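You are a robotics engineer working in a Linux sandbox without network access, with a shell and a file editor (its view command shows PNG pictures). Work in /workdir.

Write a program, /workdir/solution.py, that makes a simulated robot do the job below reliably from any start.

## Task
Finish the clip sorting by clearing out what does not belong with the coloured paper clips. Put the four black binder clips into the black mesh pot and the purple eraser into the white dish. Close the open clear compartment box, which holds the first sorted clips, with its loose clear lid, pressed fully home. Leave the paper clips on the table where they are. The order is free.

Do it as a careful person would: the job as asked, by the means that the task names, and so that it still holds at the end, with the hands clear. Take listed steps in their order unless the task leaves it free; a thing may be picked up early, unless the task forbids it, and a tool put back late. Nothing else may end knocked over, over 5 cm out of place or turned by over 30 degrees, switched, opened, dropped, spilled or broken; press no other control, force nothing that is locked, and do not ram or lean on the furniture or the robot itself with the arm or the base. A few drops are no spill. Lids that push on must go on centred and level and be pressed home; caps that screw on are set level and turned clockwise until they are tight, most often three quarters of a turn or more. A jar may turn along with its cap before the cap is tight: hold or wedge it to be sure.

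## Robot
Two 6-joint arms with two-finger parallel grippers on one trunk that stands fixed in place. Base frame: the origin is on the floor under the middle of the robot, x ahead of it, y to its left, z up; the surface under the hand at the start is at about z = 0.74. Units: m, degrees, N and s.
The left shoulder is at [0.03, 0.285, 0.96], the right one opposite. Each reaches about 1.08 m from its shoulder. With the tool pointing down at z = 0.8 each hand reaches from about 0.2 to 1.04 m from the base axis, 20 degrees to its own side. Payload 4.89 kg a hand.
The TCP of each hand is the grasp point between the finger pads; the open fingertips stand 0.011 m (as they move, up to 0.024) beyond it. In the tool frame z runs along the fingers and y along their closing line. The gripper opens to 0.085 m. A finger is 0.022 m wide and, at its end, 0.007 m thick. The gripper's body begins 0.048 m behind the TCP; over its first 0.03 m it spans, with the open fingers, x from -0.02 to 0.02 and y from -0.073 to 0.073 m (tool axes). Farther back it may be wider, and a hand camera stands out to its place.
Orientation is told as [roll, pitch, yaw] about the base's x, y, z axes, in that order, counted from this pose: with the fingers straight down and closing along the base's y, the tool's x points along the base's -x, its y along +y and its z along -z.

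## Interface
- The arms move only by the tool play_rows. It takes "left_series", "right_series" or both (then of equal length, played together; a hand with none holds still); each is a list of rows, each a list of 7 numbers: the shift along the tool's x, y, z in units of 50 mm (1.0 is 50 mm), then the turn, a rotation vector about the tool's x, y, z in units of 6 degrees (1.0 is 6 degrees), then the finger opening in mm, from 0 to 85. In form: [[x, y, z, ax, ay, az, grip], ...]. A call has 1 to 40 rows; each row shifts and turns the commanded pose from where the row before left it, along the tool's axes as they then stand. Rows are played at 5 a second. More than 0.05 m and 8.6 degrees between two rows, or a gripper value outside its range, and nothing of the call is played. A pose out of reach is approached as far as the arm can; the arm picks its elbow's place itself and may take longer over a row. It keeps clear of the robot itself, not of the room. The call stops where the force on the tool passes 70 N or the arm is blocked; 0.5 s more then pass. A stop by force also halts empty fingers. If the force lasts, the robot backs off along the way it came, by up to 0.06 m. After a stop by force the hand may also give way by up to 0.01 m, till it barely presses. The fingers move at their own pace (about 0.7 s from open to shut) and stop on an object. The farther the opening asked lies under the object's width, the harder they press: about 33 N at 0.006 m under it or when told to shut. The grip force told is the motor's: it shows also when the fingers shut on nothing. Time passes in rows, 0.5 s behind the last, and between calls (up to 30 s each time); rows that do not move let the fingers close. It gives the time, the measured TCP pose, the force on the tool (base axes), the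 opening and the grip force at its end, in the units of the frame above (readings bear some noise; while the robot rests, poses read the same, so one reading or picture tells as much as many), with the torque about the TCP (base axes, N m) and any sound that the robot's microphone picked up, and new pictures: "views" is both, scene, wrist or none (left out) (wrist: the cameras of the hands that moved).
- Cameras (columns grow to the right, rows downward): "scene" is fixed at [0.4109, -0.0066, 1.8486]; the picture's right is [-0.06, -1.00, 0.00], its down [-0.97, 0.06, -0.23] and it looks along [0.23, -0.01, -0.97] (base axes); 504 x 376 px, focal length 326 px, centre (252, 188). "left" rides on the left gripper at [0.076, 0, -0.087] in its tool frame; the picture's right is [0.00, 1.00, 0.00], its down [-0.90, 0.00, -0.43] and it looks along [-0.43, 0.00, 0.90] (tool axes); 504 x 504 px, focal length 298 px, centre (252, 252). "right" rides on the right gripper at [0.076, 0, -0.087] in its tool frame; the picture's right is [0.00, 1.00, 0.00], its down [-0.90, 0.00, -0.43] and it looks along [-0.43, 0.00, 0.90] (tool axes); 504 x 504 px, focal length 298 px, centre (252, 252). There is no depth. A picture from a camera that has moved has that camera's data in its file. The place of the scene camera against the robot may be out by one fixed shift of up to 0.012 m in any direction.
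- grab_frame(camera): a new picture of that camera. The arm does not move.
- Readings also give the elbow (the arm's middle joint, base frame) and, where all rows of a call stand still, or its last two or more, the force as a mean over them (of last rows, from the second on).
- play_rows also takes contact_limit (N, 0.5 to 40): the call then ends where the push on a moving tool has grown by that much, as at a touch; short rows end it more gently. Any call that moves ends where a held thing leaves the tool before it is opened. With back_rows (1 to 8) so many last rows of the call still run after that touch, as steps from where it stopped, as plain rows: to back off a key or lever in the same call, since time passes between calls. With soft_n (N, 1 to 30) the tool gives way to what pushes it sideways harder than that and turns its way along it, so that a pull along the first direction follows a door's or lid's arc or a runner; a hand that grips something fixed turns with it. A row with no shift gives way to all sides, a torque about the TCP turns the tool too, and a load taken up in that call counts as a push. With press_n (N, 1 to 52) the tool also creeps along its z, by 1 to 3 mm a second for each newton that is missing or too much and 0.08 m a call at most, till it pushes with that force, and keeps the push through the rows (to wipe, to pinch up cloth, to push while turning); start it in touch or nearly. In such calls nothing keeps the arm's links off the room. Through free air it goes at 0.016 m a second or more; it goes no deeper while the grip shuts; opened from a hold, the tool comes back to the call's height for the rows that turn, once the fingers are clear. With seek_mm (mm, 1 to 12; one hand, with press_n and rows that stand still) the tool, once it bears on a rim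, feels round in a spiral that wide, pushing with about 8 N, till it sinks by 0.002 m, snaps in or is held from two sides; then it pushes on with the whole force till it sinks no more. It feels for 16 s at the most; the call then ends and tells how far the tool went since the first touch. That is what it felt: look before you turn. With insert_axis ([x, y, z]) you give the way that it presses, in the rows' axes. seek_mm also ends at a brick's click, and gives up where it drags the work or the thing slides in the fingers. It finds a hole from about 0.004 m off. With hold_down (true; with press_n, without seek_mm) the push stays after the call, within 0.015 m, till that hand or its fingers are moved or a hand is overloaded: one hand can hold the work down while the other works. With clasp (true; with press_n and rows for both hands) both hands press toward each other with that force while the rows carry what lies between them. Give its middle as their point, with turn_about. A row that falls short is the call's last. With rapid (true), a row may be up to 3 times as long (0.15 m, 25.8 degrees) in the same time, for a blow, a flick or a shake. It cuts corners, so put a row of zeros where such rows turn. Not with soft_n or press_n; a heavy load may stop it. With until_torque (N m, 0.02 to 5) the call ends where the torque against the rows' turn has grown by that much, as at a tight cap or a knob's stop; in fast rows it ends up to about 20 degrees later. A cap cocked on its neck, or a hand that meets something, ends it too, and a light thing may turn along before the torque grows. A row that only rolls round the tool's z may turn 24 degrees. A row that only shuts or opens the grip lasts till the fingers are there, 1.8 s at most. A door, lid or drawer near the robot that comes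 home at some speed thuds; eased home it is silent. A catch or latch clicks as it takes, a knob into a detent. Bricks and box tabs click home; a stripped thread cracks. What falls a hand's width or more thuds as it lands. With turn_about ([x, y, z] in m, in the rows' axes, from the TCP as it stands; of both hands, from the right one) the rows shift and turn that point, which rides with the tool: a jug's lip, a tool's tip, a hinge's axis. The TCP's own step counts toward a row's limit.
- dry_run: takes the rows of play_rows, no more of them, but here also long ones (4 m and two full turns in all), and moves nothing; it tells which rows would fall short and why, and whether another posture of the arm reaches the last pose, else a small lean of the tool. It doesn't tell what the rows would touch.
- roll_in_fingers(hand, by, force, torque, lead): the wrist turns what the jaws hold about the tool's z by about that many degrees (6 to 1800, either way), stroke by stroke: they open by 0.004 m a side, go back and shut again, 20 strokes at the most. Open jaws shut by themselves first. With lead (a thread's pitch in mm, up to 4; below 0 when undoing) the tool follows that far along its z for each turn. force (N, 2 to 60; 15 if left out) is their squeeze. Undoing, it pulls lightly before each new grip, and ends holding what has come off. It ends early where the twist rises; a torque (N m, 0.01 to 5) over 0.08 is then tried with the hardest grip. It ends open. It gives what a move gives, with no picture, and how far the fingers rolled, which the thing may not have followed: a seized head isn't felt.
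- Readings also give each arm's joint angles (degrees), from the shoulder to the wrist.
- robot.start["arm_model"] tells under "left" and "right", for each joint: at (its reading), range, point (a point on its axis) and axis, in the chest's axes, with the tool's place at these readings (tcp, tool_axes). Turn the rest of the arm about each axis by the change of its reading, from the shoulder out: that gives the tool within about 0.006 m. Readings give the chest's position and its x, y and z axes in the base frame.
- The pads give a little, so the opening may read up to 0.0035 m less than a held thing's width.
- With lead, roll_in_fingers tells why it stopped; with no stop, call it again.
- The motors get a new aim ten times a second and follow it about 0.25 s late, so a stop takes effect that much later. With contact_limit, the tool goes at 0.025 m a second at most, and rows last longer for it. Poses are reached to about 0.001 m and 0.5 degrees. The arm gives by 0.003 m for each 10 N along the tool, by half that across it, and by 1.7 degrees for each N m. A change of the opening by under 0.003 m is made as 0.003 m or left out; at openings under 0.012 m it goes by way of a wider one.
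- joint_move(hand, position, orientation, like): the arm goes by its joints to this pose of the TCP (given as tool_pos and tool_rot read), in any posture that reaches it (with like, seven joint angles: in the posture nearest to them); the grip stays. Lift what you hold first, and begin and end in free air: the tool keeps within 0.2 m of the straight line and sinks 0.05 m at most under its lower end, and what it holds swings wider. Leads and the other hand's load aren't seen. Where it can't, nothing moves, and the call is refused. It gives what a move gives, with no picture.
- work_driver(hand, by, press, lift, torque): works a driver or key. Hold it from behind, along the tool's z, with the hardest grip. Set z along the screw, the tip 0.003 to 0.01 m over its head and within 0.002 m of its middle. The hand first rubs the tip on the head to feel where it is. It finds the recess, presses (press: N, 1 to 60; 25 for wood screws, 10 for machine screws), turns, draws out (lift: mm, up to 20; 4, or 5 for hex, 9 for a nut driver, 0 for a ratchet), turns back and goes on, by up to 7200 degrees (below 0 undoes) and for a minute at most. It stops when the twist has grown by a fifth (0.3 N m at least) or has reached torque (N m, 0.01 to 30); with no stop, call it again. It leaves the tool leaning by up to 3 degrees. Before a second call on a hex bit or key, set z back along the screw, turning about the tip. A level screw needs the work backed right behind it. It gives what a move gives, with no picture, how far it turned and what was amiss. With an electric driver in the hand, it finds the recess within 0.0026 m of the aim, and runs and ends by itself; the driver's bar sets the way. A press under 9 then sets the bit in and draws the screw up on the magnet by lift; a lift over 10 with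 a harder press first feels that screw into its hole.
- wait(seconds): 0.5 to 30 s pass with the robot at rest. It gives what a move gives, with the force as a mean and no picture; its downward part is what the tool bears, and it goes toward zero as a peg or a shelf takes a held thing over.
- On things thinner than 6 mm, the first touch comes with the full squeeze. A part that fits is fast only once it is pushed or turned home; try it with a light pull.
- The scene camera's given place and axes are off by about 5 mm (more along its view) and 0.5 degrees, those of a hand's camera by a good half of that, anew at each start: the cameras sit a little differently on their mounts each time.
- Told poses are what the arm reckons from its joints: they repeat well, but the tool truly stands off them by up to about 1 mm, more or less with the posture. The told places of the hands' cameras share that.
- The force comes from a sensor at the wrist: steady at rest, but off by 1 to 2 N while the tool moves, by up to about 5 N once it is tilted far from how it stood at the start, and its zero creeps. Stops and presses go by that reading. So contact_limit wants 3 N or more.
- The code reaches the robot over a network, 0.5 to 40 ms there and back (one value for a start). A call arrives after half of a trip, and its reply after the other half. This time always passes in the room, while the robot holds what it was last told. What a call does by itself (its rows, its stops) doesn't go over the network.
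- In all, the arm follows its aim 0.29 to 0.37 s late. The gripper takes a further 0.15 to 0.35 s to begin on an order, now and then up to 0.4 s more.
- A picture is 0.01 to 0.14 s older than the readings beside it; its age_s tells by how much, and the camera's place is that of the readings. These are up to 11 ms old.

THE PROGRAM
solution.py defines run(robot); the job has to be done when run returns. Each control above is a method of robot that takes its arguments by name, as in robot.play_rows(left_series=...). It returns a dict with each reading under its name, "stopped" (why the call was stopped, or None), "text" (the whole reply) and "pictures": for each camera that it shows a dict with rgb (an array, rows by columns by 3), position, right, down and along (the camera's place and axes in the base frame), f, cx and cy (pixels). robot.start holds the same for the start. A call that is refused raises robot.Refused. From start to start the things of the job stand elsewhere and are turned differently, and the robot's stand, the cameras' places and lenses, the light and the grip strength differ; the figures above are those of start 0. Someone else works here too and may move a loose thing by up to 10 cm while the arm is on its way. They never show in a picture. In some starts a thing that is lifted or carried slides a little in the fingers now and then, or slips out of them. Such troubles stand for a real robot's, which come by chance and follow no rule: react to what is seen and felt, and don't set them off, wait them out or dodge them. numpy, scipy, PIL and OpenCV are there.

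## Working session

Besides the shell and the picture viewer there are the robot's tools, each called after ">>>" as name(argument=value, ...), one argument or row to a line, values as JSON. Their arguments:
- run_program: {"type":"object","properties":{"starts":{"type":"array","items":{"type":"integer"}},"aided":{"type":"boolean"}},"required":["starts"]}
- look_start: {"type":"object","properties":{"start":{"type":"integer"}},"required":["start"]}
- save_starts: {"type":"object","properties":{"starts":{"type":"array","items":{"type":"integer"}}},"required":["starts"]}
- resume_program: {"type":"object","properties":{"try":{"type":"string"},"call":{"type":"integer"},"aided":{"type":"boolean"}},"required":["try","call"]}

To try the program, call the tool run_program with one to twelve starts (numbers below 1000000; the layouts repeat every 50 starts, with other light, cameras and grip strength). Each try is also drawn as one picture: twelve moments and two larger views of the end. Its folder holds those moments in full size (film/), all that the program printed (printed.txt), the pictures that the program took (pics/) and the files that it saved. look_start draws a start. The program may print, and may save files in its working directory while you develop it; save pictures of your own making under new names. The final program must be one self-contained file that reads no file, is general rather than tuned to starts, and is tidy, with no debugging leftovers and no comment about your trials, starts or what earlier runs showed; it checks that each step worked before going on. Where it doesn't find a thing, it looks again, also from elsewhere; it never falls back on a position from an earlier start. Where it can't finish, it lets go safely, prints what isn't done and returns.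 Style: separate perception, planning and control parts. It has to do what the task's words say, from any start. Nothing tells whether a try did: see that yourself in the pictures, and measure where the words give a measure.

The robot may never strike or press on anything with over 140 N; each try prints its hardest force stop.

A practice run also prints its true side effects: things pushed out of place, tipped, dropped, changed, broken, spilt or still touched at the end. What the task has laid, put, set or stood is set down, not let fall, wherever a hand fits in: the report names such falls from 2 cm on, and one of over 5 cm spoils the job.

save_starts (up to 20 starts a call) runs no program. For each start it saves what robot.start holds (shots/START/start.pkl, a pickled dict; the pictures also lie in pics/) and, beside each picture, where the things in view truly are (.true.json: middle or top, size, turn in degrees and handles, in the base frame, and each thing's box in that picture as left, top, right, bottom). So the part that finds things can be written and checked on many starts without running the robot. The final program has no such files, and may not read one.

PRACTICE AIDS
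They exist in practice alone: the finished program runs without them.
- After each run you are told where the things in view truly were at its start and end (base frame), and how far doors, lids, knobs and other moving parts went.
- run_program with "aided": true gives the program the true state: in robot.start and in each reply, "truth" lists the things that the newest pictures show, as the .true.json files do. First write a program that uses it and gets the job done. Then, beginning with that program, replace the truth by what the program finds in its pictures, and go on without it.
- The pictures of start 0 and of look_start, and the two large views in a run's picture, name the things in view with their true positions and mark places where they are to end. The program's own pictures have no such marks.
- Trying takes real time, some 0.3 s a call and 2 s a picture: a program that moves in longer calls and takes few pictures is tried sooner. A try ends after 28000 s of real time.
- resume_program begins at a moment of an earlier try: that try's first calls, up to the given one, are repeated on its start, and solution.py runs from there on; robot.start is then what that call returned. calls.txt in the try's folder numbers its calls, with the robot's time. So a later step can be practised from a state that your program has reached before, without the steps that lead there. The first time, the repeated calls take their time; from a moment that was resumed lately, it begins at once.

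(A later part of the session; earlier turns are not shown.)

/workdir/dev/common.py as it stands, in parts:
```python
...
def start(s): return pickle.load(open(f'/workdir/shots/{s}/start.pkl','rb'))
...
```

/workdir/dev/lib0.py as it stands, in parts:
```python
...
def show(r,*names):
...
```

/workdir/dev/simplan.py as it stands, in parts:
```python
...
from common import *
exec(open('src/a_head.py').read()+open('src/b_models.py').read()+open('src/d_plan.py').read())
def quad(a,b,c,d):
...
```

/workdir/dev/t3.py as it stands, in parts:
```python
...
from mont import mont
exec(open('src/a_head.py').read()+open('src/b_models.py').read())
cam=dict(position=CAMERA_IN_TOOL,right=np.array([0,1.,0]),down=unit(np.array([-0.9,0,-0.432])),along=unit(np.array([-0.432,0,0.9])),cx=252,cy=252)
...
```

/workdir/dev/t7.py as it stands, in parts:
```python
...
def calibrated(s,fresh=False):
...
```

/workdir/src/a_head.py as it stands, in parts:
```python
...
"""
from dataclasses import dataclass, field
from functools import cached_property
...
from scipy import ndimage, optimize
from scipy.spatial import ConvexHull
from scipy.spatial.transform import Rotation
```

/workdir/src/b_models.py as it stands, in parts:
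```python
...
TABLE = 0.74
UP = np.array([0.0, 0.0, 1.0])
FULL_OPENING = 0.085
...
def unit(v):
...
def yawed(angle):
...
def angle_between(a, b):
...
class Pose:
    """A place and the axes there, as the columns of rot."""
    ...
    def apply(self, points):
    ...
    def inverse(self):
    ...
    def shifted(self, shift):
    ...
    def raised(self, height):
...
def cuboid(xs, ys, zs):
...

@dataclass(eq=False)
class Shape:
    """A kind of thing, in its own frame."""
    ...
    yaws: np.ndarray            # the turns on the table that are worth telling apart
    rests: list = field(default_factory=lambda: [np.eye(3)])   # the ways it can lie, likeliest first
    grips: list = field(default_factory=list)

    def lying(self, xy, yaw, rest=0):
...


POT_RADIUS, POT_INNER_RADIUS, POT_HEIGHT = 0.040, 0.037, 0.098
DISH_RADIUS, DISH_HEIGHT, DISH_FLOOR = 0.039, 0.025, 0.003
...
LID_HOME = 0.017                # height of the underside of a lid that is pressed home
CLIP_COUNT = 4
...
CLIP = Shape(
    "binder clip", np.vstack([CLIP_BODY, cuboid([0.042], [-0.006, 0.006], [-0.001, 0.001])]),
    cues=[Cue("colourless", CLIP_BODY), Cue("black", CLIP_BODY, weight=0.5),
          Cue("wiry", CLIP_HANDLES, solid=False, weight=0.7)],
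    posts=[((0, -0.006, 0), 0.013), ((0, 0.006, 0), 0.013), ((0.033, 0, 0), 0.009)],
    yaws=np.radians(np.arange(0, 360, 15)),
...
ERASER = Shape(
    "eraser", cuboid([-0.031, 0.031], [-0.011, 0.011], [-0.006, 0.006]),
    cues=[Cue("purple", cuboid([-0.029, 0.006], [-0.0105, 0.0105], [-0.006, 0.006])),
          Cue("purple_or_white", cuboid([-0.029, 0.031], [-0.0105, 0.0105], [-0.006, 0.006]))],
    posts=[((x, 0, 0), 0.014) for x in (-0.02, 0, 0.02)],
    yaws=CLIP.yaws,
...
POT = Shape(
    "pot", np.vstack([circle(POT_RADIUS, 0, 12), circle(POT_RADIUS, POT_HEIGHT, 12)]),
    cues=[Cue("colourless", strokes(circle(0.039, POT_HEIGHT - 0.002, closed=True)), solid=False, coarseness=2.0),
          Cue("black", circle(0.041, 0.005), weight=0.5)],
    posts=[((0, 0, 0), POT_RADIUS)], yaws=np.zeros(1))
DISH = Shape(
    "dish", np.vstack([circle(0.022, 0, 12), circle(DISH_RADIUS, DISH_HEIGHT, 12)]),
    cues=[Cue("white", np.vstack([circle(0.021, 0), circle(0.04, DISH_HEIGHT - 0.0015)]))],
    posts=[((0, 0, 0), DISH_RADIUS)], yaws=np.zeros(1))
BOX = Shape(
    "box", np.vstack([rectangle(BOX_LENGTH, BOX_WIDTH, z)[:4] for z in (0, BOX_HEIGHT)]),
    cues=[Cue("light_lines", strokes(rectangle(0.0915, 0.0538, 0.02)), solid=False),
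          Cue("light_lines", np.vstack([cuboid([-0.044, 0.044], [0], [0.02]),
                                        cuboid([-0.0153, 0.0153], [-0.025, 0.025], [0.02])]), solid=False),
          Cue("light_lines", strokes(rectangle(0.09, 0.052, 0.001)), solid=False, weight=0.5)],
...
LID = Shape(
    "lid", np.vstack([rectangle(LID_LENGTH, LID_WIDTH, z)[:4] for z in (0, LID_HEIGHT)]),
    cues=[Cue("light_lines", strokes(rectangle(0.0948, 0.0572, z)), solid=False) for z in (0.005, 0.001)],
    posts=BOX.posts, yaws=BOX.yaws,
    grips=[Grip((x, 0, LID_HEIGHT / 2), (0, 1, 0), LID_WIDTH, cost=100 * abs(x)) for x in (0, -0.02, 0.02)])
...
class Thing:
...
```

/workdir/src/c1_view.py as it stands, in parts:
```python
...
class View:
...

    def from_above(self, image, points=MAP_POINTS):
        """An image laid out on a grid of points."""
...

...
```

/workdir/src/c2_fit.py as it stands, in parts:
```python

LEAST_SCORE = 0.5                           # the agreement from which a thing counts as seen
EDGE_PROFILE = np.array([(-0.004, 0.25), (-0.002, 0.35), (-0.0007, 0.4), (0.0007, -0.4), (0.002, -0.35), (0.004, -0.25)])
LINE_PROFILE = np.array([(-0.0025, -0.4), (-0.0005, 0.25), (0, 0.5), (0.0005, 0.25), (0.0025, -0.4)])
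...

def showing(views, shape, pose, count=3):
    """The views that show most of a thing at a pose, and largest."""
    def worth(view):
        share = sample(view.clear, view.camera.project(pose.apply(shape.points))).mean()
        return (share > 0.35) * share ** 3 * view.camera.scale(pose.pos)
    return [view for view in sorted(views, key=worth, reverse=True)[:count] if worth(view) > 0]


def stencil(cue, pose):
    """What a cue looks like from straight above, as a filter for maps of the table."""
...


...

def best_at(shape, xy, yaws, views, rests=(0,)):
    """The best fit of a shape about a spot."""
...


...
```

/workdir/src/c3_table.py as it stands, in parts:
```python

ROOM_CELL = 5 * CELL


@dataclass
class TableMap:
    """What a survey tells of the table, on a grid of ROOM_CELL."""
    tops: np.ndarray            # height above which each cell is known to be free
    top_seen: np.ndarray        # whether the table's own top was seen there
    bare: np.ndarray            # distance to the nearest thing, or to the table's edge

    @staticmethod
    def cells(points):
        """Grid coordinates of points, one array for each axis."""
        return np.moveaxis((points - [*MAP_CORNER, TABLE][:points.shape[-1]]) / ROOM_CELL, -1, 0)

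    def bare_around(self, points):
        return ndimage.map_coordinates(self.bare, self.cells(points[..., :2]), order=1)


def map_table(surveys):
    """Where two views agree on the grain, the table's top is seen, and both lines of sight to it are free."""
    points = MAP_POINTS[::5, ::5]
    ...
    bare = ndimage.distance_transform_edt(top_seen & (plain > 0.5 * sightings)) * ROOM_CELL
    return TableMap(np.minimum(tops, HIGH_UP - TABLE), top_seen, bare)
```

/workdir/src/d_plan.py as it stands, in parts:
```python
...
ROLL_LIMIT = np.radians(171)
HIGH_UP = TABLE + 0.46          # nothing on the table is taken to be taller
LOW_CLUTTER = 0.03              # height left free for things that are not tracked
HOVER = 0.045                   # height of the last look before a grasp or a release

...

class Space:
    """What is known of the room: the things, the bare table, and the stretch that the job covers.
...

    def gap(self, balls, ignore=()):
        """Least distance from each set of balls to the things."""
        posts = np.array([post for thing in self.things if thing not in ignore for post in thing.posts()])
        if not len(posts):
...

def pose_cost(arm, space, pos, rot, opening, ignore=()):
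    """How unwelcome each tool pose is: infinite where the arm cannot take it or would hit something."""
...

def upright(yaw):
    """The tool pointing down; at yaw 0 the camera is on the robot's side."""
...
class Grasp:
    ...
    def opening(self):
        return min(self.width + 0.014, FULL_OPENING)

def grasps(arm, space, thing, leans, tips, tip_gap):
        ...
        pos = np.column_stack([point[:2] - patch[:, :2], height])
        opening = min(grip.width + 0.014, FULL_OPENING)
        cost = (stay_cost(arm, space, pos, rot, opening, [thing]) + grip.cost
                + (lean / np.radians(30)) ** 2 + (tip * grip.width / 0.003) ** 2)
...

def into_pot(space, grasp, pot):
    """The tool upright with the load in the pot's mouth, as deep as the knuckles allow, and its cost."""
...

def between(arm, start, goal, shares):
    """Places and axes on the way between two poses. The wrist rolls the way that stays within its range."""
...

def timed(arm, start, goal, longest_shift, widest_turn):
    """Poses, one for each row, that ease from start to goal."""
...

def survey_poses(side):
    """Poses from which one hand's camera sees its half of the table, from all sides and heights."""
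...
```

View /workdir/view/h.png

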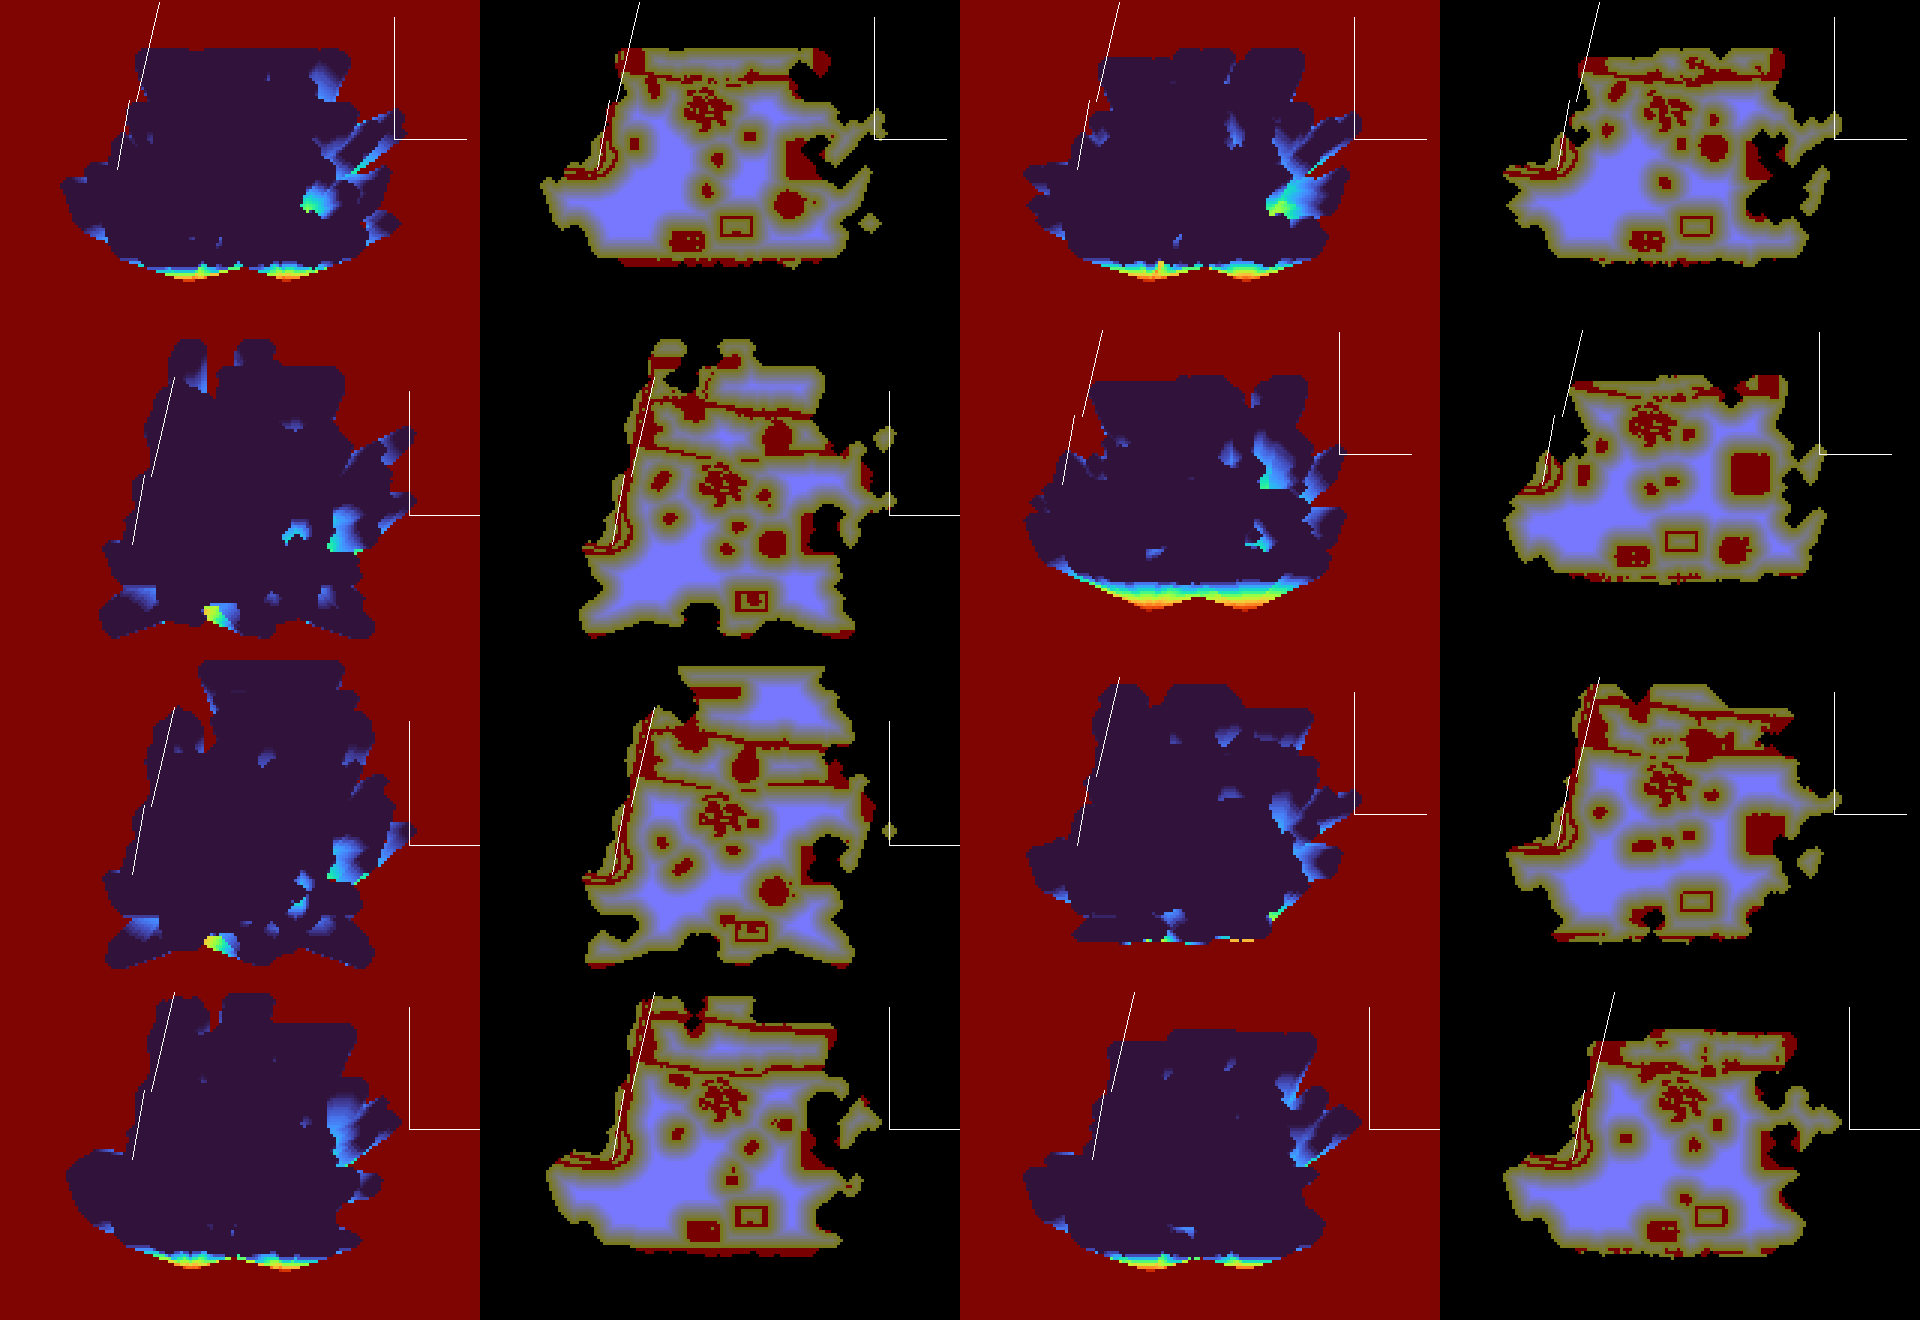

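```bash
cd /workdir; python3 - <<'E'
s=open('src/c3_table.py').read()
s=s.replace('''    tops: np.ndarray            # height above which each cell is known to be free
    top_seen: np.ndarray        # whether the table's own top was seen there
    bare: np.ndarray            # distance to the nearest thing, or to the table's edge
''','''    room: np.ndarray            # in three dimensions: signed distance to space that is not known to be free
    bare: np.ndarray            # distance to the nearest thing on the table, or to its edge
''')
s=s.replace('''self.cells(points[..., :2]), order=1)
''','''self.cells(points[..., :2]), order=1)

    def room_around(self, points):
        return ndimage.map_coordinates(self.room, self.cells(points), order=1, mode="nearest")
''')
a=s.index('    return TableMap(np.minimum')
s=s[:a]+'''    front = np.median(top_seen.argmax(0)[top_seen.any(0)]) if top_seen.any() else 0
    tops[:int(front) + 6] = 0
    tops = ndimage.grey_dilation(ndimage.grey_opening(tops.clip(0, TALLEST), footprint=disc(6)), footprint=disc(2))
    taken = np.arange(0, TALLEST + 0.2, ROOM_CELL) < np.where(tops > 0.06, tops, 0)[..., None]
    room = ndimage.distance_transform_edt(~taken) - ndimage.distance_transform_edt(taken)
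    return TableMap(room * ROOM_CELL, bare)
'''
s=s.replace("ROOM_CELL = 5 * CELL\n","ROOM_CELL = 5 * CELL\nTALLEST = 0.44                              # nothing on the table is taken to be taller\n")
s=s.replace('''    """Where two views agree on the grain, the table's top is seen, and both lines of sight to it are free."""''','''    """Maps the table from each camera's views.

    Where two views agree on the grain, they see the table's top, and both lines of sight to it are free.
    So is the robot's own place in front of the table. Small gaps in between are taken for low things.
    """''')
open('src/c3_table.py','w').write(s)

s=open('src/c1_view.py').read()
s=s.replace('''    def from_above(''','''    def without(self, *things):
        """The same view, with what some things cover of it left out."""
        mask = np.zeros(self.rgb.shape[:2], np.uint8)
        for thing in things:
            for cue in thing.shape.cues:
                uv = np.int32(self.camera.project(thing.pose.apply(cue.points)).round())
                if cue.solid:
                    cv2.fillConvexPoly(mask, cv2.convexHull(uv), 1)
                else:
                    cv2.polylines(mask, list(uv.reshape(-1, 2, 2)), False, 1)
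        view = copy(self)
        view.clear = self.clear * (1 - cv2.dilate(mask, disc(3)))
        return view

    def from_above(''',1)
open('src/c1_view.py','w').write(s)
s=open('src/a_head.py').read()
s=s.replace("from dataclasses import dataclass, field","from copy import copy\nfrom dataclasses import dataclass, field, replace").replace("from scipy.spatial import ConvexHull\n","")
open('src/a_head.py','w').write(s)

s=open('src/c2_fit.py').read()
a=s.index('def showing');b=s.index('def stencil')
s=s[:a]+'''def showing(views, shape, pose, count=3):
    """The views that show most of a thing at a pose, and largest."""
    shares = np.array([sample(view.clear, view.camera.project(pose.apply(shape.points))).mean() for view in views])
    worth = shares ** 3 * [view.camera.scale(pose.pos) for view in views]
    return [views[i] for i in np.argsort(-worth)[:count] if shares[i] > 0.2 and worth[i] > 0.3 * worth.max()]


'''+s[b:]
a=s.index('def best_at')
s=s[:a]+'''def best_at(shape, xy, yaws, views, rest=0):
    """The best fit of a shape about a spot."""
    views = showing(views, shape, shape.lying(xy, yaws[0]))
    shifts = cuboid(*[np.linspace(-0.009, 0.009, 13)] * 2, [0])
    rough = []
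    for yaw in yaws:
        pose = shape.lying(xy, yaw, rest)
        scores = agreement(shape, pose, views, shifts)
        rough.append(Thing(shape, pose.shifted(shifts[scores.argmax()]), scores.max()))
    rough.sort(key=lambda thing: -thing.score)
    if rough[0].score < 0.5 * shape.least_score:
        return rough[0]
    return max((refine(shape, thing.pose, views, sliding(shape, 0.001)) for thing in rough[:2]),
               key=lambda thing: thing.score)


def best_rest(shape, xy, yaws, views):
    """The best fit about a spot; the rarer ways of lying are tried where the usual one fits only in part."""
    best = best_at(shape, xy, yaws, views)
    if 0.6 * shape.least_score < best.score < 0.85:
        others = [best_at(shape, best.xy, yaws, views, rest) for rest in range(1, len(shape.rests))]
        best = max([best, *others], key=lambda thing: thing.score + 0.05 * (thing is best))
    return best


def search(shape, views, count, near=None, reach=0.14):
    """Things of a shape in the views, best first: anywhere, or about a place."""
    window = np.s_[:, :]
    if near is not None:
        first, last = np.int32((near - MAP_CORNER + [[-reach - 0.05], [reach + 0.05]]) / CELL).clip(0)
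        window = np.s_[first[0]:last[0], first[1]:last[1]]
    found = [best_rest(shape, xy, yaws if shape.grips and shape is not LID else yaws[:6], views)
             for xy, yaws in likely_spots(shape, views, window, count)]
    distinct = []
    for thing in sorted(found, key=lambda thing: -thing.score):
        if thing.score > shape.least_score and all(thing.distance(other) > 0.02 for other in distinct):
            distinct.append(thing)
    return distinct


def find_again(thing, views, others):
    """A known thing where it was, or else where it has been moved to; None if the views do not show it."""
    shape = thing.shape
    views = [view.without(*others) for view in views]
    there = showing(views, shape, thing.pose)
    stayed = max((refine(shape, thing.pose.shifted(shift), there, sliding(shape, 0.001))
                  for shift in best_shifts(thing, there, np.eye(3)[:2])), key=lambda fit: fit.score)
    if stayed.score > 0.8:
        return stayed
    moved = [fit for fit in search(shape, views, 4, near=thing.xy) if fit.score > stayed.score + 0.08]
    if moved:
        return moved[0]
    return stayed if stayed.score > shape.least_score - 0.15 else None


def best_shifts(thing, views, axes, reach=0.008):
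    """No shift, and the one along the given axes that makes a thing fit best."""
    steps = np.linspace(-reach, reach, 17)
    shifts = np.array(list(product(steps, repeat=len(axes)))) @ axes
    return [np.zeros(3), shifts[agreement(thing.shape, thing.pose, views, shifts).argmax()]]


def find_in_hand(load, view):
    """How a held thing sits in the fingers now: it can slide along the pads and turn between them."""
    x, y, z = view.tool.rot.T
    held = Thing(load.shape, view.tool @ load.pose)
    none = np.zeros(3)
    freedoms = np.array([[*(0.002 * x), *none], [*(0.001 * y), *none], [*(0.0007 * z), *none],
                         [*none, *(0.02 * y)], [*none, *(0.01 * z)]])
    fits = [refine(held.shape, held.pose.shifted(shift), [view], freedoms, stiffness=0.002, evaluations=250)
            for shift in best_shifts(held, [view], x[None], reach=0.012)]
    best = max(fits, key=lambda fit: fit.score)
    return Thing(load.shape, view.tool.inverse() @ best.pose, best.score)


'''
s=s.replace("LEAST_SCORE = 0.5                           # the agreement from which a thing counts as seen\n","")
open('src/c2_fit.py','w').write(s)
s=open('src/b_models.py').read()
s=s.replace('''    rests: list = field''','''    least_score: float = 0.6    # how well the cues must fit for the thing to count as seen
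    rests: list = field''')
s=s.replace("posts=[((0, 0, 0), POT_RADIUS)], yaws=np.zeros(1))","posts=[((0, 0, 0), POT_RADIUS)], yaws=np.zeros(1), least_score=0.5)")
s=s.replace('''@dataclass(eq=False)
class Thing''','''ERASER_ON_WHITE = replace(ERASER, cues=ERASER.cues[:1])


@dataclass(eq=False)
class Thing''').replace("0.02)])\n\n\nERASER_ON_WHITE","0.02)])\nERASER_ON_WHITE")
open('src/b_models.py','w').write(s)

s=open('src/d_plan.py').read()
s=s.replace("HIGH_UP = TABLE + 0.46          # nothing on the table is taken to be taller\n","")
a=s.index('class Space');b=s.index('    def gap(self')
s=s[:a]+'''@dataclass
class Space:
    """What is known of the room: the map of the table and the things on it."""
    table: TableMap
    things: list

    def without(self, *things):
        return Space(self.table, [thing for thing in self.things if thing not in things])

    def all(self, shape):
        return [thing for thing in self.things if thing.shape is shape]

    def one(self, shape):
        return next(iter(self.all(shape)), None)

'''+s[b:]
s=s.replace('''    def gap(self, balls, ignore=()):''','''    def gap(self, balls):''').replace("for thing in self.things if thing not in ignore for post","for thing in self.things for post")
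a=s.index('def pose_cost');b=s.index('def upright')
s=s[:a]+'''def pose_cost(arm, space, pos, rot, fingers, finger_room=0.005):
    """How unwelcome each tool pose is: infinite where the arm cannot take it or would hit something.

    fingers are the balls that cover the fingers and their load; they want finger_room around them.
    """
    cost = np.full(len(pos), np.inf)
    bend, links = arm.links(pos, rot)
    some = (bend > np.radians(9)) & (abs(arm.roll(pos, rot)) < ROLL_LIMIT)
    if some.any():
        opening = 2 * (fingers[0, 1] - fingers[0, 3])
        rest = np.concatenate([carried(hand_balls(opening), pos[some], rot[some]), links[some]], axis=1)
        finger_gap, rest_gap = space.gap(carried(fingers, pos[some], rot[some])), space.gap(rest)
        height = (rest[..., 2] - rest[..., 3]).min(1) - TABLE
        room = (space.table.room_around(rest[..., :3]) - rest[..., 3]).min(1)
        total = (shortfall(bend[some], np.radians(30), np.radians(15))
                 + shortfall(finger_gap, finger_room, 0.6 * finger_room) + shortfall(rest_gap, 0.025, 0.01)
                 + shortfall(height, LOW_CLUTTER, 0.006) + shortfall(room, 0.045, 0.018))
        cost[some] = np.where((finger_gap > -0.002) & (rest_gap > 0.004) & (height > 0.015), total, np.inf)
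    return cost


def stay_cost(arm, space, pos, rot, opening, hover=HOVER):
    """The cost of coming down to each pose from the look above it."""
    return np.maximum(*(pose_cost(arm, space, pos + rise * UP, rot, finger_balls(opening)) for rise in (0, hover)))


'''+s[b:]
s=s.replace("stay_cost(arm, space, pos, rot, opening, [thing])","stay_cost(arm, space.without(thing), pos, rot, opening)")
s=s.replace("min(self.width + 0.014, FULL_OPENING)","min(self.width + GRASP_SLACK, FULL_OPENING)").replace("min(grip.width + 0.014, FULL_OPENING)","min(grip.width + GRASP_SLACK, FULL_OPENING)")
s=s.replace("HOVER = 0.045 ","GRASP_SLACK = 0.016             # how much wider than a thing the fingers come down\nPOT_DIP = 0.024                 # how far the fingertips fit into the pot\nHOVER = 0.045 ")
a=s.index('def into_pot');b=s.index('def between')
s=s[:a]+'''def into_pot(space, grasp, rots=None):
    """The tool upright with the load in the pot's mouth, as deep as the fingers fit, and its cost."""
    outline = np.vstack([grasp.load_balls, finger_balls(grasp.width + 0.005)])
    shifts = cuboid(np.arange(-0.03, 0.03, 0.001), np.arange(-0.015, 0.015, 0.001), [0])
    spread = (np.linalg.norm(outline[:, :2] - shifts[:, None, :2], axis=2) + outline[:, 3]).max(1)
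    rot = upright(ALL_YAWS) if rots is None else rots
    height = POT_HEIGHT - POT_DIP + tip_reach(grasp.width)
    pos = space.one(POT).pose.pos + height * UP - rot @ shifts[spread.argmin()]
    cost = stay_cost(grasp.arm, space.without(*space.things), pos, rot, grasp.width, hover=0.06)
    return cheapest(pos, rot, cost + shortfall(POT_INNER_RADIUS - spread.min(), 0.002, 0.002)
                    + roll_change(grasp, pos, rot))


def roll_change(grasp, pos, rot):
    """A slight preference for turning the wrist little on the way."""
    before = grasp.arm.roll(grasp.pose.pos[None], grasp.pose.rot[None])
    return 0.05 * abs(grasp.arm.roll(pos, rot) - before)


def set_down(grasp, rot, xy, floor):
    """Tool places that put the middle of the load over xy with its lowest point on the floor."""
    points = np.einsum("nij,kj->nki", rot, grasp.load.points)
    middle = (points.min(1) + points.max(1)) / 2
    return np.column_stack([xy - middle[:, :2], floor - points[..., 2].min(1)])


def into_dish(space, grasp, rots=None):
    """The tool's pose with the load about level just over the dish's floor, clear of its rim, and its cost."""
    dish = space.one(DISH)
    rot = leaning(ALL_YAWS, np.radians(np.arange(-60, 21, 5)))[0] if rots is None else rots
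    slope = np.arcsin(abs((rot @ grasp.load.pose.rot)[:, 2, 0]).clip(0, 1))
    level = slope <= max(np.radians(25), slope.min())
    rot, slope = rot[level], slope[level]
    pos = set_down(grasp, rot, dish.xy, TABLE + DISH_FLOOR)
    hand = carried(np.vstack([finger_balls(grasp.width + 0.006), hand_balls(grasp.width + 0.006)]), pos, rot)
    off_rim = abs(np.linalg.norm(hand[..., :2] - dish.xy, axis=2) - DISH_RADIUS)
    lowest = TABLE + DISH_HEIGHT + np.sqrt(((hand[..., 3] + 0.003) ** 2 - off_rim ** 2).clip(0))
    rise = np.where(off_rim < hand[..., 3] + 0.003, lowest - hand[..., 2], 0).max(1).clip(0.004)
    pos += np.outer(rise, UP)
    cost = (stay_cost(grasp.arm, space.without(dish), pos, rot, grasp.width) + (rise / 0.008) ** 2
            + (slope / np.radians(12)) ** 2 + roll_change(grasp, pos, rot))
    return cheapest(pos, rot, cost if grasp.width < DISH_RADIUS else cost + np.inf)


def onto_box(space, grasp, rots=None):
    """The tool's pose with the lid home on the box, turned as little as need be, and its cost."""
    box = space.one(BOX)
    homes = [box.pose @ Pose(LID_HOME * UP, yawed(yaw)) @ grasp.load.pose.inverse() for yaw in (0, np.pi)]
    pos, rot = np.array([home.pos for home in homes]), np.array([home.rot for home in homes])
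    before = grasp.pose.rot if rots is None else rots[0]
    turning = [2 * angle_between(before, home.rot) for home in homes]
    return cheapest(pos, rot, stay_cost(grasp.arm, space.without(box), pos, rot, grasp.opening) + turning)


def onto_table(space, grasp, spot):
    """The tool's pose with the load lying at a spot as it lay before, and its cost."""
    rot = yawed(ALL_YAWS) @ grasp.pose.rot
    pos = set_down(grasp, rot, spot, TABLE)
    return cheapest(pos, rot, stay_cost(grasp.arm, space, pos, rot, grasp.opening) + roll_change(grasp, pos, rot))


def free_spot(arms, space, near):
    """A bare place on the table that all the arms reach with ease, as close to a point as may be."""
    pos = MAP_POINTS[::10, ::10].reshape(-1, 3) + 0.025 * UP
    bare = space.table.bare_around(pos)
    pos = pos[bare > 0.03]
    if not len(pos):
        return None
    bare = np.minimum(bare[bare > 0.03], space.gap(np.column_stack([pos - 0.025 * UP, 0 * pos[:, 0]])[:, None]))
    cost = shortfall(bare, 0.07, 0.012) + 4 * np.linalg.norm(pos[:, :2] - near, axis=1)
    for arm in arms:
        cost += stay_cost(arm, space, pos, upright(np.zeros(len(pos))), FULL_OPENING)
    return pos[cost.argmin(), :2] if np.isfinite(cost.min()) else None


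def plan_transfer(arms, space, thing, deliver, may_relay):
    """The best grasp of a thing, and the spot where it is left for a new grasp if it cannot go to its goal."""
    if thing.shape is LID:
        leans, tips, tip_gap = [0.0], [0.0], 0.001
    else:
        leans, tips, tip_gap = np.radians(np.arange(-45, 46, 5)), np.radians([-10, 0, 10]), 0.003
    options = [grasp for arm in arms for grasp in grasps(arm, space, thing, leans, tips, tip_gap)]
    space = space.without(thing)
    spot = free_spot(arms, space, thing.xy) if may_relay else None
    best, best_cost, relay_cost = None, np.inf, 3.0
    for grasp in sorted(options, key=lambda grasp: grasp.cost)[:250]:
        if grasp.cost >= best_cost:
            break
        direct, relayed = grasp.cost + deliver(space, grasp)[1], np.inf
        if spot is not None and grasp.cost + relay_cost < min(direct, best_cost):
            relayed = grasp.cost + relay_cost + onto_table(space, grasp, spot)[1]
        if min(direct, relayed) < best_cost:
            best, best_cost = (grasp, None if direct <= relayed else spot), min(direct, relayed)
    return best


'''+s[b:]
s=s.replace('''        return min(self.width + GRASP_SLACK, FULL_OPENING)
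''','''        return min(self.width + GRASP_SLACK, FULL_OPENING)

    @property
    def load_balls(self):
        return np.column_stack([self.load.points, np.zeros(len(self.load.points))])
''')
a=s.index('def timed')
s=s[:a]+'''def path_cost(arm, space, keys, fingers, loaded):
    """Short paths are preferred, well clear of the pot; loads are carried low, over bare table."""
    shares = np.linspace(0.1, 1, 10)
    pos, rot = map(np.concatenate, zip(*(between(arm, a, b, shares) for a, b in zip(keys, keys[1:]))))
    crowding = pose_cost(arm, space, pos, rot, fingers, finger_room=0.018).clip(0, 1000)
    rate = np.full(len(pos), 3.0)
    for pot in space.all(POT):
        rate += 20 * (np.linalg.norm(pos[:, :2] - pot.xy, axis=1) < 0.2) * (pos[:, 2] < TABLE + POT_HEIGHT + 0.035)
    if loaded:
        rate += 20 * shortfall(space.table.bare_around(pos), 0.04, 0.04) + 15 * (pos[:, 2] - TABLE)
    steps = np.diff(pos, axis=0, prepend=keys[0].pos[None]) * [1, 1, 0.3]
    return crowding.max() + crowding.mean() + rate @ np.linalg.norm(steps, axis=1)


def plan_path(arm, space, start, goal, opening, grasp=None):
    """Poses that lead to a goal: straight, or by two points between which the wrist turns."""
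    fingers = np.vstack([finger_balls(opening)] + ([grasp.load_balls] if grasp else []))
    line = (goal.pos - start.pos) * [1, 1, 0]
    aside = np.cross(UP, line) / (np.linalg.norm(line) + 0.01)
    inward = unit((arm.base * [1, 0, 0] - start.pos - line / 2) * [1, 1, 0])
    detours = [k * aside for k in (0, -0.08, 0.08, -0.16, 0.16)] + [0.1 * inward, 0.2 * inward]
    ends = np.array([start.pos, goal.pos])
    rots = np.array([start.rot, goal.rot])
    rolls = arm.roll(ends, rots)
    paths = [[start, goal]]
    for height, inset, detour in product((0.0, 0.1, 0.15, 0.24, 0.34), (0, 0.3), detours):
        vias = ends + np.outer([inset, -inset], line) + detour
        vias[:, 2] = max(TABLE + height, ends[:, 2].min())
        paths.append([start, *map(Pose, vias, arm.rotation(vias, rots[:, :, 2], rolls)), goal])
    return min(paths, key=lambda keys: path_cost(arm, space, keys, fingers, grasp is not None))[1:]


'''+s[a:]
a=s.index('def survey_poses')
s=s[:a]+'''def survey_poses(side, round_):
    """Poses from which one hand sees its half of the table from all sides; they differ from round to round."""
    ahead, inward = [(0, 0), (0.03, 0.06), (-0.04, 0.03)][round_ % 3]
    return [overview(0.40, 0.36 * side, 0.48), overview(0.56, 0.32 * side, 0.48)] + [
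        overview(x + ahead, (y - inward) * side, height, yaw * side, lean)
        for x, y, height, yaw, lean in [(0.62, 0.13, 0.34, 0, 0), (0.79, 0.11, 0.34, 0, 0), (0.84, 0.11, 0.34, 0, -15),
                                        (0.72, 0.11, 0.36, 90, 0), (0.54, 0.14, 0.24, -80, 0), (0.43, 0.16, 0.34, 0, 0)]]


def parked(side):
    return overview(0.34, 0.42 * side, 0.46)


'''
open('src/d_plan.py','w').write(s)
E
cat > src/f_job.py <<'E'
# =========================================================================== job

MOST_STEPS, MOST_SETBACKS = 30, 5


class Job:
    """Looks, takes the next step that is open, and looks again after every setback."""

    def __init__(self, robot):
        self.robot = robot
        self.hands = [Hand(robot, "left"), Hand(robot, "right")]
        self.space = None
        self.surveys = 0
        self.lookalikes = []            # what resembles a clip but is none
        self.lid_home = self.eraser_in_dish = False
        self.clips_in_pot = 0
        self.setbacks = {LID: 0, CLIP: 0, ERASER: 0}

    # ------------------------------------------------------------------ looking

    def survey(self):
        """Both hands look the table over, and all that is known of it is worked out anew."""
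        surveys = []
        for hand in self.hands:
            self.use(hand)
            first, *others = survey_poses(hand.arm.side, self.surveys)
            self.withdraw(hand, first)
            views = [hand.look()]
            for pose in others:
                hand.move(pose, speed=FREE_SPEED, tolerance=0.01)
                views.append(hand.look())
            if not self.surveys:
                hand.mount_error = mount_error(views[2:])
            surveys.append([view.corrected(hand.mount_error) for view in views])
        self.surveys += 1
        self.space = Space(map_table(surveys), [])
        self.take_stock([view for views in surveys for view in views])

    def take_stock(self, views):
        things = self.space.things

        def within_reach(found):
            return [thing for thing in found if self.space.table.room_around(thing.pose.pos[None] + 0.1 * UP) > -0.02
                    and any(np.linalg.norm(thing.xy - hand.arm.base[:2]) < 1.14 for hand in self.hands)]

        for shape, count in ((POT, 4), (DISH, 4), (BOX, 8)):
            things += within_reach(search(shape, views, count))[:1]
        self.eraser_in_dish = self.lies_in_dish(views)
        if not self.eraser_in_dish:
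            things += within_reach(search(ERASER, views, 4))[:1]
        if not self.lid_home:
            things += within_reach(search(LID, views, 12))[:1]
        views = [view.without(*self.space.all(POT), *self.space.all(DISH), *self.space.all(ERASER)) for view in views]
        clips = [clip for clip in within_reach(search(CLIP, views, 14))
                 if not any(clip.distance(other) < 0.015 and clip.score < other.score + 0.12 for other in self.lookalikes)]
        if self.surveys == 1:
            clips, self.lookalikes = clips[:CLIP_COUNT], clips[CLIP_COUNT:]
        things += clips[:CLIP_COUNT]

    def lies_in_dish(self, views):
        dish = self.space.one(DISH)
        return dish is not None and best_at(ERASER_ON_WHITE, dish.xy, ERASER.yaws, views).score > 0.6

    def confirm(self, hand, thing):
        """Looks at a thing from close by, and from higher up if it is not there. Tells whether it has moved."""
        before = thing.pose
        view = self.look(hand)
        seen = self.sighting(hand, thing, view)
        if seen is None:
            self.travel(hand, hand.pose.raised(0.15), tolerance=0.05)
            seen = self.sighting(hand, thing, self.look(hand))
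            if seen is None:
                self.space.things.remove(thing)
                raise Setback(f"the {thing.shape.name} is not where it was")
        thing.pose = seen.pose
        return np.linalg.norm(thing.pose.apply(thing.shape.points) - before.apply(thing.shape.points), axis=1).max() > 0.008

    def look(self, hand):
        """Takes a picture, and from it how the load sits in the fingers."""
        view = hand.look()
        if hand.grasp:
            behind = self.space.all(BOX) if hand.grasp.load.shape is LID else []
            load = find_in_hand(hand.grasp.load, view.without(*behind))
            if load.score > 0.45:
                hand.grasp.load = load
        return view

    def sighting(self, hand, thing, view):
        others = [other for other in self.space.things if other is not thing and other.shape in (CLIP, ERASER, POT)]
        if hand.grasp:
            others.append(Thing(hand.grasp.load.shape, view.tool @ hand.grasp.load.pose))
        return find_again(thing, [view], others)

    # ------------------------------------------------------------------- moving

    def use(self, hand):
        """Gets the other arm out of the way."""
        for other in self.hands:
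            if other is not hand:
                self.withdraw(other, parked(other.arm.side))

    def withdraw(self, hand, goal):
        """Takes an empty hand to a pose high over the table."""
        if np.linalg.norm(hand.pose.pos - goal.pos) < 0.02:
            return
        hand.opening = FULL_OPENING
        if self.space:
            self.travel(hand, goal, tolerance=0.01)
        else:
            hand.move(hand.pose.raised(goal.pos[2] - hand.pose.pos[2]), goal, speed=FREE_SPEED, tolerance=0.01)

    def travel(self, hand, goal, tolerance=0.0015):
        path = plan_path(hand.arm, self.space, hand.pose, goal, max(hand.opening, hand.width), hand.grasp)
        hand.move(*path, speed=CARRY_SPEED if hand.grasp else FREE_SPEED, tolerance=tolerance)

    def pick(self, thing, deliver):
        """Takes a thing off the table. Returns the hand, and the spot where it has to be handed over, if any."""
        for _ in range(4):
            plan = plan_transfer([hand.arm for hand in self.hands], self.space, thing, deliver, thing.shape is not LID)
            if plan is None:
                raise Setback(f"the {thing.shape.name} cannot be reached")
            grasp, spot = plan
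            hand = next(hand for hand in self.hands if hand.arm is grasp.arm)
            self.use(hand)
            hand.opening = FULL_OPENING
            self.travel(hand, grasp.pose.raised(HOVER))
            if not self.confirm(hand, thing):
                break
        else:
            raise Setback(f"the {thing.shape.name} does not stay in one place")
        grasp.pose = thing.pose @ grasp.load.pose.inverse()
        hand.opening = grasp.opening
        hand.move(grasp.pose.raised(0.026), tolerance=0.001)
        self.descend(hand, grasp)
        grasp.pose = hand.pose
        grasp.load.pose = grasp.pose.inverse() @ thing.pose
        if not hand.close_on(grasp):
            raise Setback(f"the fingers missed the {thing.shape.name}")
        self.space.things.remove(thing)
        hand.move(grasp.pose.raised(HOVER), tolerance=0.004)
        self.look(hand)
        return hand, spot

    def descend(self, hand, grasp):
        """Brings the open fingers down beside a thing. For the flat lid, the table is felt for."""
        growth = tip_reach(grasp.width) - tip_reach(grasp.opening)
        flat = grasp.load.shape is LID and grasp.pose.apply(grasp.load.points)[:, 2].min() < TABLE + 0.002
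        touched = hand.feel(grasp.pose.raised(-growth - 0.004) if flat else grasp.pose, speed=0.015)
        if touched and hand.pose.pos[2] > grasp.pose.pos[2] + (0.001 if flat else 0.003):
            raise Setback(f"a finger met something beside the {grasp.load.shape.name}")
        if touched:
            hand.move(hand.pose.raised(growth + 0.0012), tolerance=0.001)

    def bring(self, hand, target, deliver, hover):
        """Carries the load over its target until a look shows both as planned. Returns the pose to go down to."""
        rots = None
        for _ in range(5):
            goal, cost = deliver(self.space, hand.grasp, rots)
            if not np.isfinite(cost):
                raise Setback(f"the {target.shape.name} cannot be reached")
            self.travel(hand, goal.raised(hover))
            rots = None if self.confirm(hand, target) else goal.rot[None]
            if rots is not None:
                return deliver(self.space, hand.grasp, rots)[0]
        raise Setback(f"the {target.shape.name} does not stay in one place")

    def lay_down(self, hand, spot):
        """Sets the load down on the table."""
        grasp = hand.grasp
        goal, cost = onto_table(self.space, grasp, spot)
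        if np.isfinite(cost):
            self.travel(hand, goal.raised(HOVER))
        hand.feel(hand.pose.raised(TABLE - 0.004 - hand.pose.apply(grasp.load.points)[:, 2].min()))
        pose = hand.pose @ grasp.load.pose
        hand.let_go(GRASP_SLACK - 0.004)
        hand.move(hand.pose.raised(HOVER), tolerance=0.004)
        rest = np.argmax([abs(pose.rot[2] @ rest[2]) for rest in grasp.load.shape.rests])
        yaw = np.arctan2(*(pose.rot @ grasp.load.shape.rests[rest][0])[1::-1])
        self.space.things.append(Thing(grasp.load.shape, grasp.load.shape.lying(pose.pos[:2], yaw, rest)))

    # -------------------------------------------------------------------- steps

    def close_box(self, lid):
        box = self.space.one(BOX)
        hand, _ = self.pick(lid, onto_box)
        for _ in range(4):
            goal = self.bring(hand, box, onto_box, 0.028)
            hand.move(goal.raised(0.012), tolerance=0.0006)
            hand.feel(goal.raised(-0.003), speed=0.01)
            self.lid_home = hand.press(22)
            if self.lid_home:
                break
            hand.move(goal.raised(0.028))
        else:
            raise Setback("the lid does not snap on")
        hand.let_go(GRASP_SLACK)
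        hand.move(goal.raised(HOVER))

    def clip_into_pot(self, clip):
        pot = self.space.one(POT)
        hand, spot = self.pick(clip, into_pot)
        if spot is not None:
            return self.lay_down(hand, spot)
        for _ in range(3):
            hover = POT_DIP + 0.02 + hand.grasp.load.points[:, 2].max() - tip_reach(hand.grasp.width)
            goal = self.bring(hand, pot, into_pot, hover)
            hand.move(goal.raised(hover), tolerance=0.001)
            touched = hand.feel(goal, force=3)
            if not touched or hand.pose.pos[2] < goal.pos[2] + 0.008:
                break
            hand.move(goal.raised(hover))
        else:
            raise Setback("the binder clip does not go into the pot's mouth")
        hand.let_go(0.005)
        hand.move(goal.raised(hover))
        self.clips_in_pot += 1

    def eraser_into_dish(self, eraser):
        dish = self.space.one(DISH)
        hand, spot = self.pick(eraser, into_dish)
        if spot is not None:
            return self.lay_down(hand, spot)
        goal = self.bring(hand, dish, into_dish, HOVER)
        hand.move(goal.raised(0.026), tolerance=0.001)
        hand.feel(goal, force=3, speed=0.015)
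        hand.let_go(0.006)
        hand.move(goal.raised(HOVER))
        hand.set_opening(FULL_OPENING)
        self.eraser_in_dish = self.lies_in_dish([hand.look()])
        if not self.eraser_in_dish:
            raise Setback("the eraser is not seen in the dish")

    def next_step(self):
        """The next thing to move and the step that does it. The lid goes first, so nothing can fall into the box."""
        for shape, target, step in ((LID, BOX, self.close_box), (CLIP, POT, self.clip_into_pot),
                                    (ERASER, DISH, self.eraser_into_dish)):
            if self.space.all(shape) and self.space.all(target) and self.setbacks[shape] < MOST_SETBACKS:
                return min(self.space.all(shape), key=self.space.one(target).distance), step
        return None, None

    def recover(self):
        """Frees the hands after a setback: what is still held is set down."""
        for hand in self.hands:
            if hand.grasp and hand.width > hand.grasp.width - 0.005:
                self.lay_down(hand, free_spot([hand.arm], self.space, hand.pose.pos[:2]))
            hand.grasp = None
            if hand.pose.pos[2] < TABLE + 0.06:
                hand.let_go(0.008)
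                hand.move(hand.pose.raised(HOVER), tolerance=0.01)

    def left_to_do(self):
        missing = len(self.space.all(CLIP)) or CLIP_COUNT - self.clips_in_pot
        return [text for text, undone in (("the box is not closed", not self.lid_home),
                                          (f"{missing} binder clip(s) are not known to be in the pot", missing > 0),
                                          ("the eraser is not in the dish", not self.eraser_in_dish)) if undone]

    def run(self):
        self.survey()
        fruitless = 0
        for _ in range(MOST_STEPS):
            thing, step = self.next_step()
            if step is None:
                if fruitless >= (3 if self.left_to_do() else 1):
                    break
                self.survey()
                fruitless += 1
                continue
            fruitless = 0
            try:
                step(thing)
            except Setback as setback:
                print(f"Trying again: {setback}.")
                self.setbacks[thing.shape] += 1
                self.recover()
                self.survey()
        for hand in self.hands:
            self.withdraw(hand, parked(hand.arm.side))
        print("Not done: " + "; ".join(self.left_to_do()) + "." if self.left_to_do() else "The job is done.")


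def run(robot):
    Job(robot).run()
E
cat > dev/trace.py <<'E'


# ---- development trace (not part of the final program)
import time as _time, pickle as _pickle
_log=open('log.txt','w') if False else None
def _L(*a):
    global _log
    if _log is None: _log=open('log.txt','w')
    print(*a,file=_log,flush=True)
def _P(p): return f"{p.pos.round(4).tolist()} {Rotation.from_matrix(p.rot).as_euler('ZYX',degrees=True).round(1).tolist()}"
def _T(t): return 'None' if t is None else f"{t.shape.name} {t.score:.2f} {_P(t.pose)}"
class _Spy:
    def __init__(s,robot): s.r=robot;s.start=robot.start;s.Refused=robot.Refused;s.n=0
    def play_rows(s,**k):
        r=s.r.play_rows(**k);s.n+=1;n='left' if 'left_series' in k else 'right'
        ex=[l for l in r['text'].split('\n') if 'heard' in l]
        _L(f"  #{s.n} t{r['time_s']} {n[0]} rows{len(k[n+'_series'])} { {a:b for a,b in k.items() if 'series' not in a} or ''} {r[n+'_tool_pos']} {r[n+'_tool_rot']} w{r[n+'_gripper_width']} F{r[n+'_contact_force']} M{r[n+'_moment']} {(r['stopped'] or '')[:90]} {ex or ''}")
        return r
    def grab_frame(s,**k):
        r=s.r.grab_frame(**k);s.n+=1;_L(f"  #{s.n} pic {k['camera']}")
        for t in r.get('truth',[]):
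            if t['name'] in('binder clip','eraser','box lid','compartment box','pen pot','weighing dish') and _near(t,r['pictures'][k['camera']]): _L('      truth',t['name'],t['centre'],t.get('yaw'),t.get('tilt'))
        return r
def _near(t,p): return np.linalg.norm(np.array(t['centre'])-p['position'])<0.24
def _wrap(name,show):
    f=globals()[name]
    def g(*a,**k):
        t=_time.process_time();r=f(*a,**k);_L(name,show(r,*a),'%.1fs'%(_time.process_time()-t));return r
    globals()[name]=g
_wrap('mount_error',lambda r,*a:r.round(4).tolist())
_wrap('find_again',lambda r,t,*a:_T(r)+(' moved %s'%((r.pose.pos-t.pose.pos)*1000).round(1) if r else ''))
_wrap('find_in_hand',lambda r,l,v:_T(Thing(r.shape,v.tool@r.pose,r.score))+' slid %s %s'%(((r.pose.pos-l.pose.pos)*1000).round(1),np.degrees(Rotation.from_matrix(r.pose.rot@l.pose.rot.T).as_rotvec()).round(1)))
_wrap('plan_transfer',lambda r,arms,sp,t,*a:_T(t)+' -> '+('None' if r is None else f"side {r[0].arm.side} w{r[0].width} c{r[0].cost:.1f} axis{r[0].pose.rot[:,2].round(2)} relay {r[1]}"))
_wrap('plan_path',lambda r,*a:[p.pos.round(2).tolist() for p in r])
_ts=Job.take_stock
def _ts2(s,v):
    t=_time.process_time();_ts(s,v);_L('STOCK %.0fs'%(_time.process_time()-t),*['\n    '+_T(t) for t in s.space.things],'\n    alike',[(t.xy.round(2).tolist(),round(t.score,2)) for t in s.lookalikes],'in dish',s.eraser_in_dish)
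    if s.surveys==1:_pickle.dump((s.space.table.room.astype(np.float16),s.space.table.bare,[h.mount_error for h in s.hands]),open('map.pkl','wb'))
Job.take_stock=_ts2
_rec=Job.recover
def _rec2(s):
    import sys;_L('SETBACK',sys.exc_info()[1]);_rec(s)
Job.recover=_rec2
_run=run
def run(robot): _run(_Spy(robot))
E
cat > dev/build.sh <<'E'
#!/bin/bash
cd /workdir; cat src/[a-f]*.py $1 > solution.py; python3 -c "import solution" && wc -l solution.py
E
dev/build.sh dev/trace.py
cat > dev/t14.py <<'E'
import sys;sys.path.insert(0,'/workdir')
from t7 import *
exec(open('/workdir/src/e_control.py').read()+open('/workdir/src/f_job.py').read())
class R: pass
s=20;r=R();r.start=start(s);J=Job(r);V=calibrated(s);J.surveys=1
t=time.time();J.space=Space(map_table([V[:6],V[6:]]),[]);print(time.time()-t);J.take_stock(V);print(time.time()-t)
for th in J.space.things: print(th.shape.name,round(th.score,2),th.xy.round(3))
arms=[h.arm for h in J.hands]
for th in list(J.space.things):
    d={LID:onto_box,CLIP:into_pot,ERASER:into_dish}.get(th.shape)
    if d:
        t=time.time();g,spot=plan_transfer(arms,J.space,th,d,th.shape is not LID);t1=time.time()
        goal,c=d(J.space.without(th),g) if spot is None else onto_table(J.space.without(th),g,spot)
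        p=plan_path(g.arm,J.space.without(th),g.pose.raised(HOVER),goal.raised(0.045),g.width,g)
        print(th.shape.name,g.arm.side,g.width,round(g.cost,1),round(c,1),g.pose.rot[:,2].round(2),spot,[q.pos.round(2).tolist() for q in p],round(t1-t,1),round(time.time()-t1,1))
        f=find_again(th,showing(V,th.shape,th.pose,1),[]);print('   ',f and f.score)
E
cd dev; python3 t14.py
```

```text
1410 solution.py
2.421429395675659
26.361741065979004
pot 0.89 [ 0.536 -0.365]
dish 0.98 [ 0.878 -0.327]
box 0.91 [0.491 0.05 ]
eraser 0.95 [0.99  0.131]
lid 0.85 [ 0.541 -0.11 ]
binder clip 0.92 [0.814 0.135]
binder clip 0.88 [ 0.766 -0.109]
binder clip 0.86 [ 0.658 -0.046]
binder clip 0.86 [ 0.843 -0.224]
eraser 1.0 0.062 13.4 0.0 [ 0.55 -0.16 -0.82] [0.8  0.04] [[0.73, 0.08, 0.81], [0.65, 0.05, 0.81], [0.8, 0.04, 0.81]] 0.1 0.2
    0.9798085006815651
lid 1.0 0.059 0.0 0.0 [ 0.  0. -1.] None [[0.6, -0.04, 0.81], [0.58, 0.02, 0.81], [0.49, 0.05, 0.82]] 0.0 0.2
    0.9386245137716516
binder clip 1.0 0.032 0.0 0.0 [ 0.06  0.07 -1.  ] [0.78 0.06] [[0.77, 0.05, 0.81]] 0.3 0.2
    0.9232226043212842
binder clip 1.0 0.032 0.0 0.0 [ 0.  0. -1.] [ 0.78 -0.02] [[0.78, -0.03, 0.81]] 0.3 0.2
    0.9704288044744793
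binder clip -1.0 0.032 0.0 0.0 [ 0.  0. -1.] [0.66 0.04] [[0.65, 0.04, 0.81]] 0.4 0.2
    0.9532887124890631
binder clip -1.0 0.032 1.5 0.0 [-0.06 -0.57 -0.82] [0.78 0.  ] [[0.78, -0.01, 0.81]] 0.2 0.2
    0.8508303201920623
```

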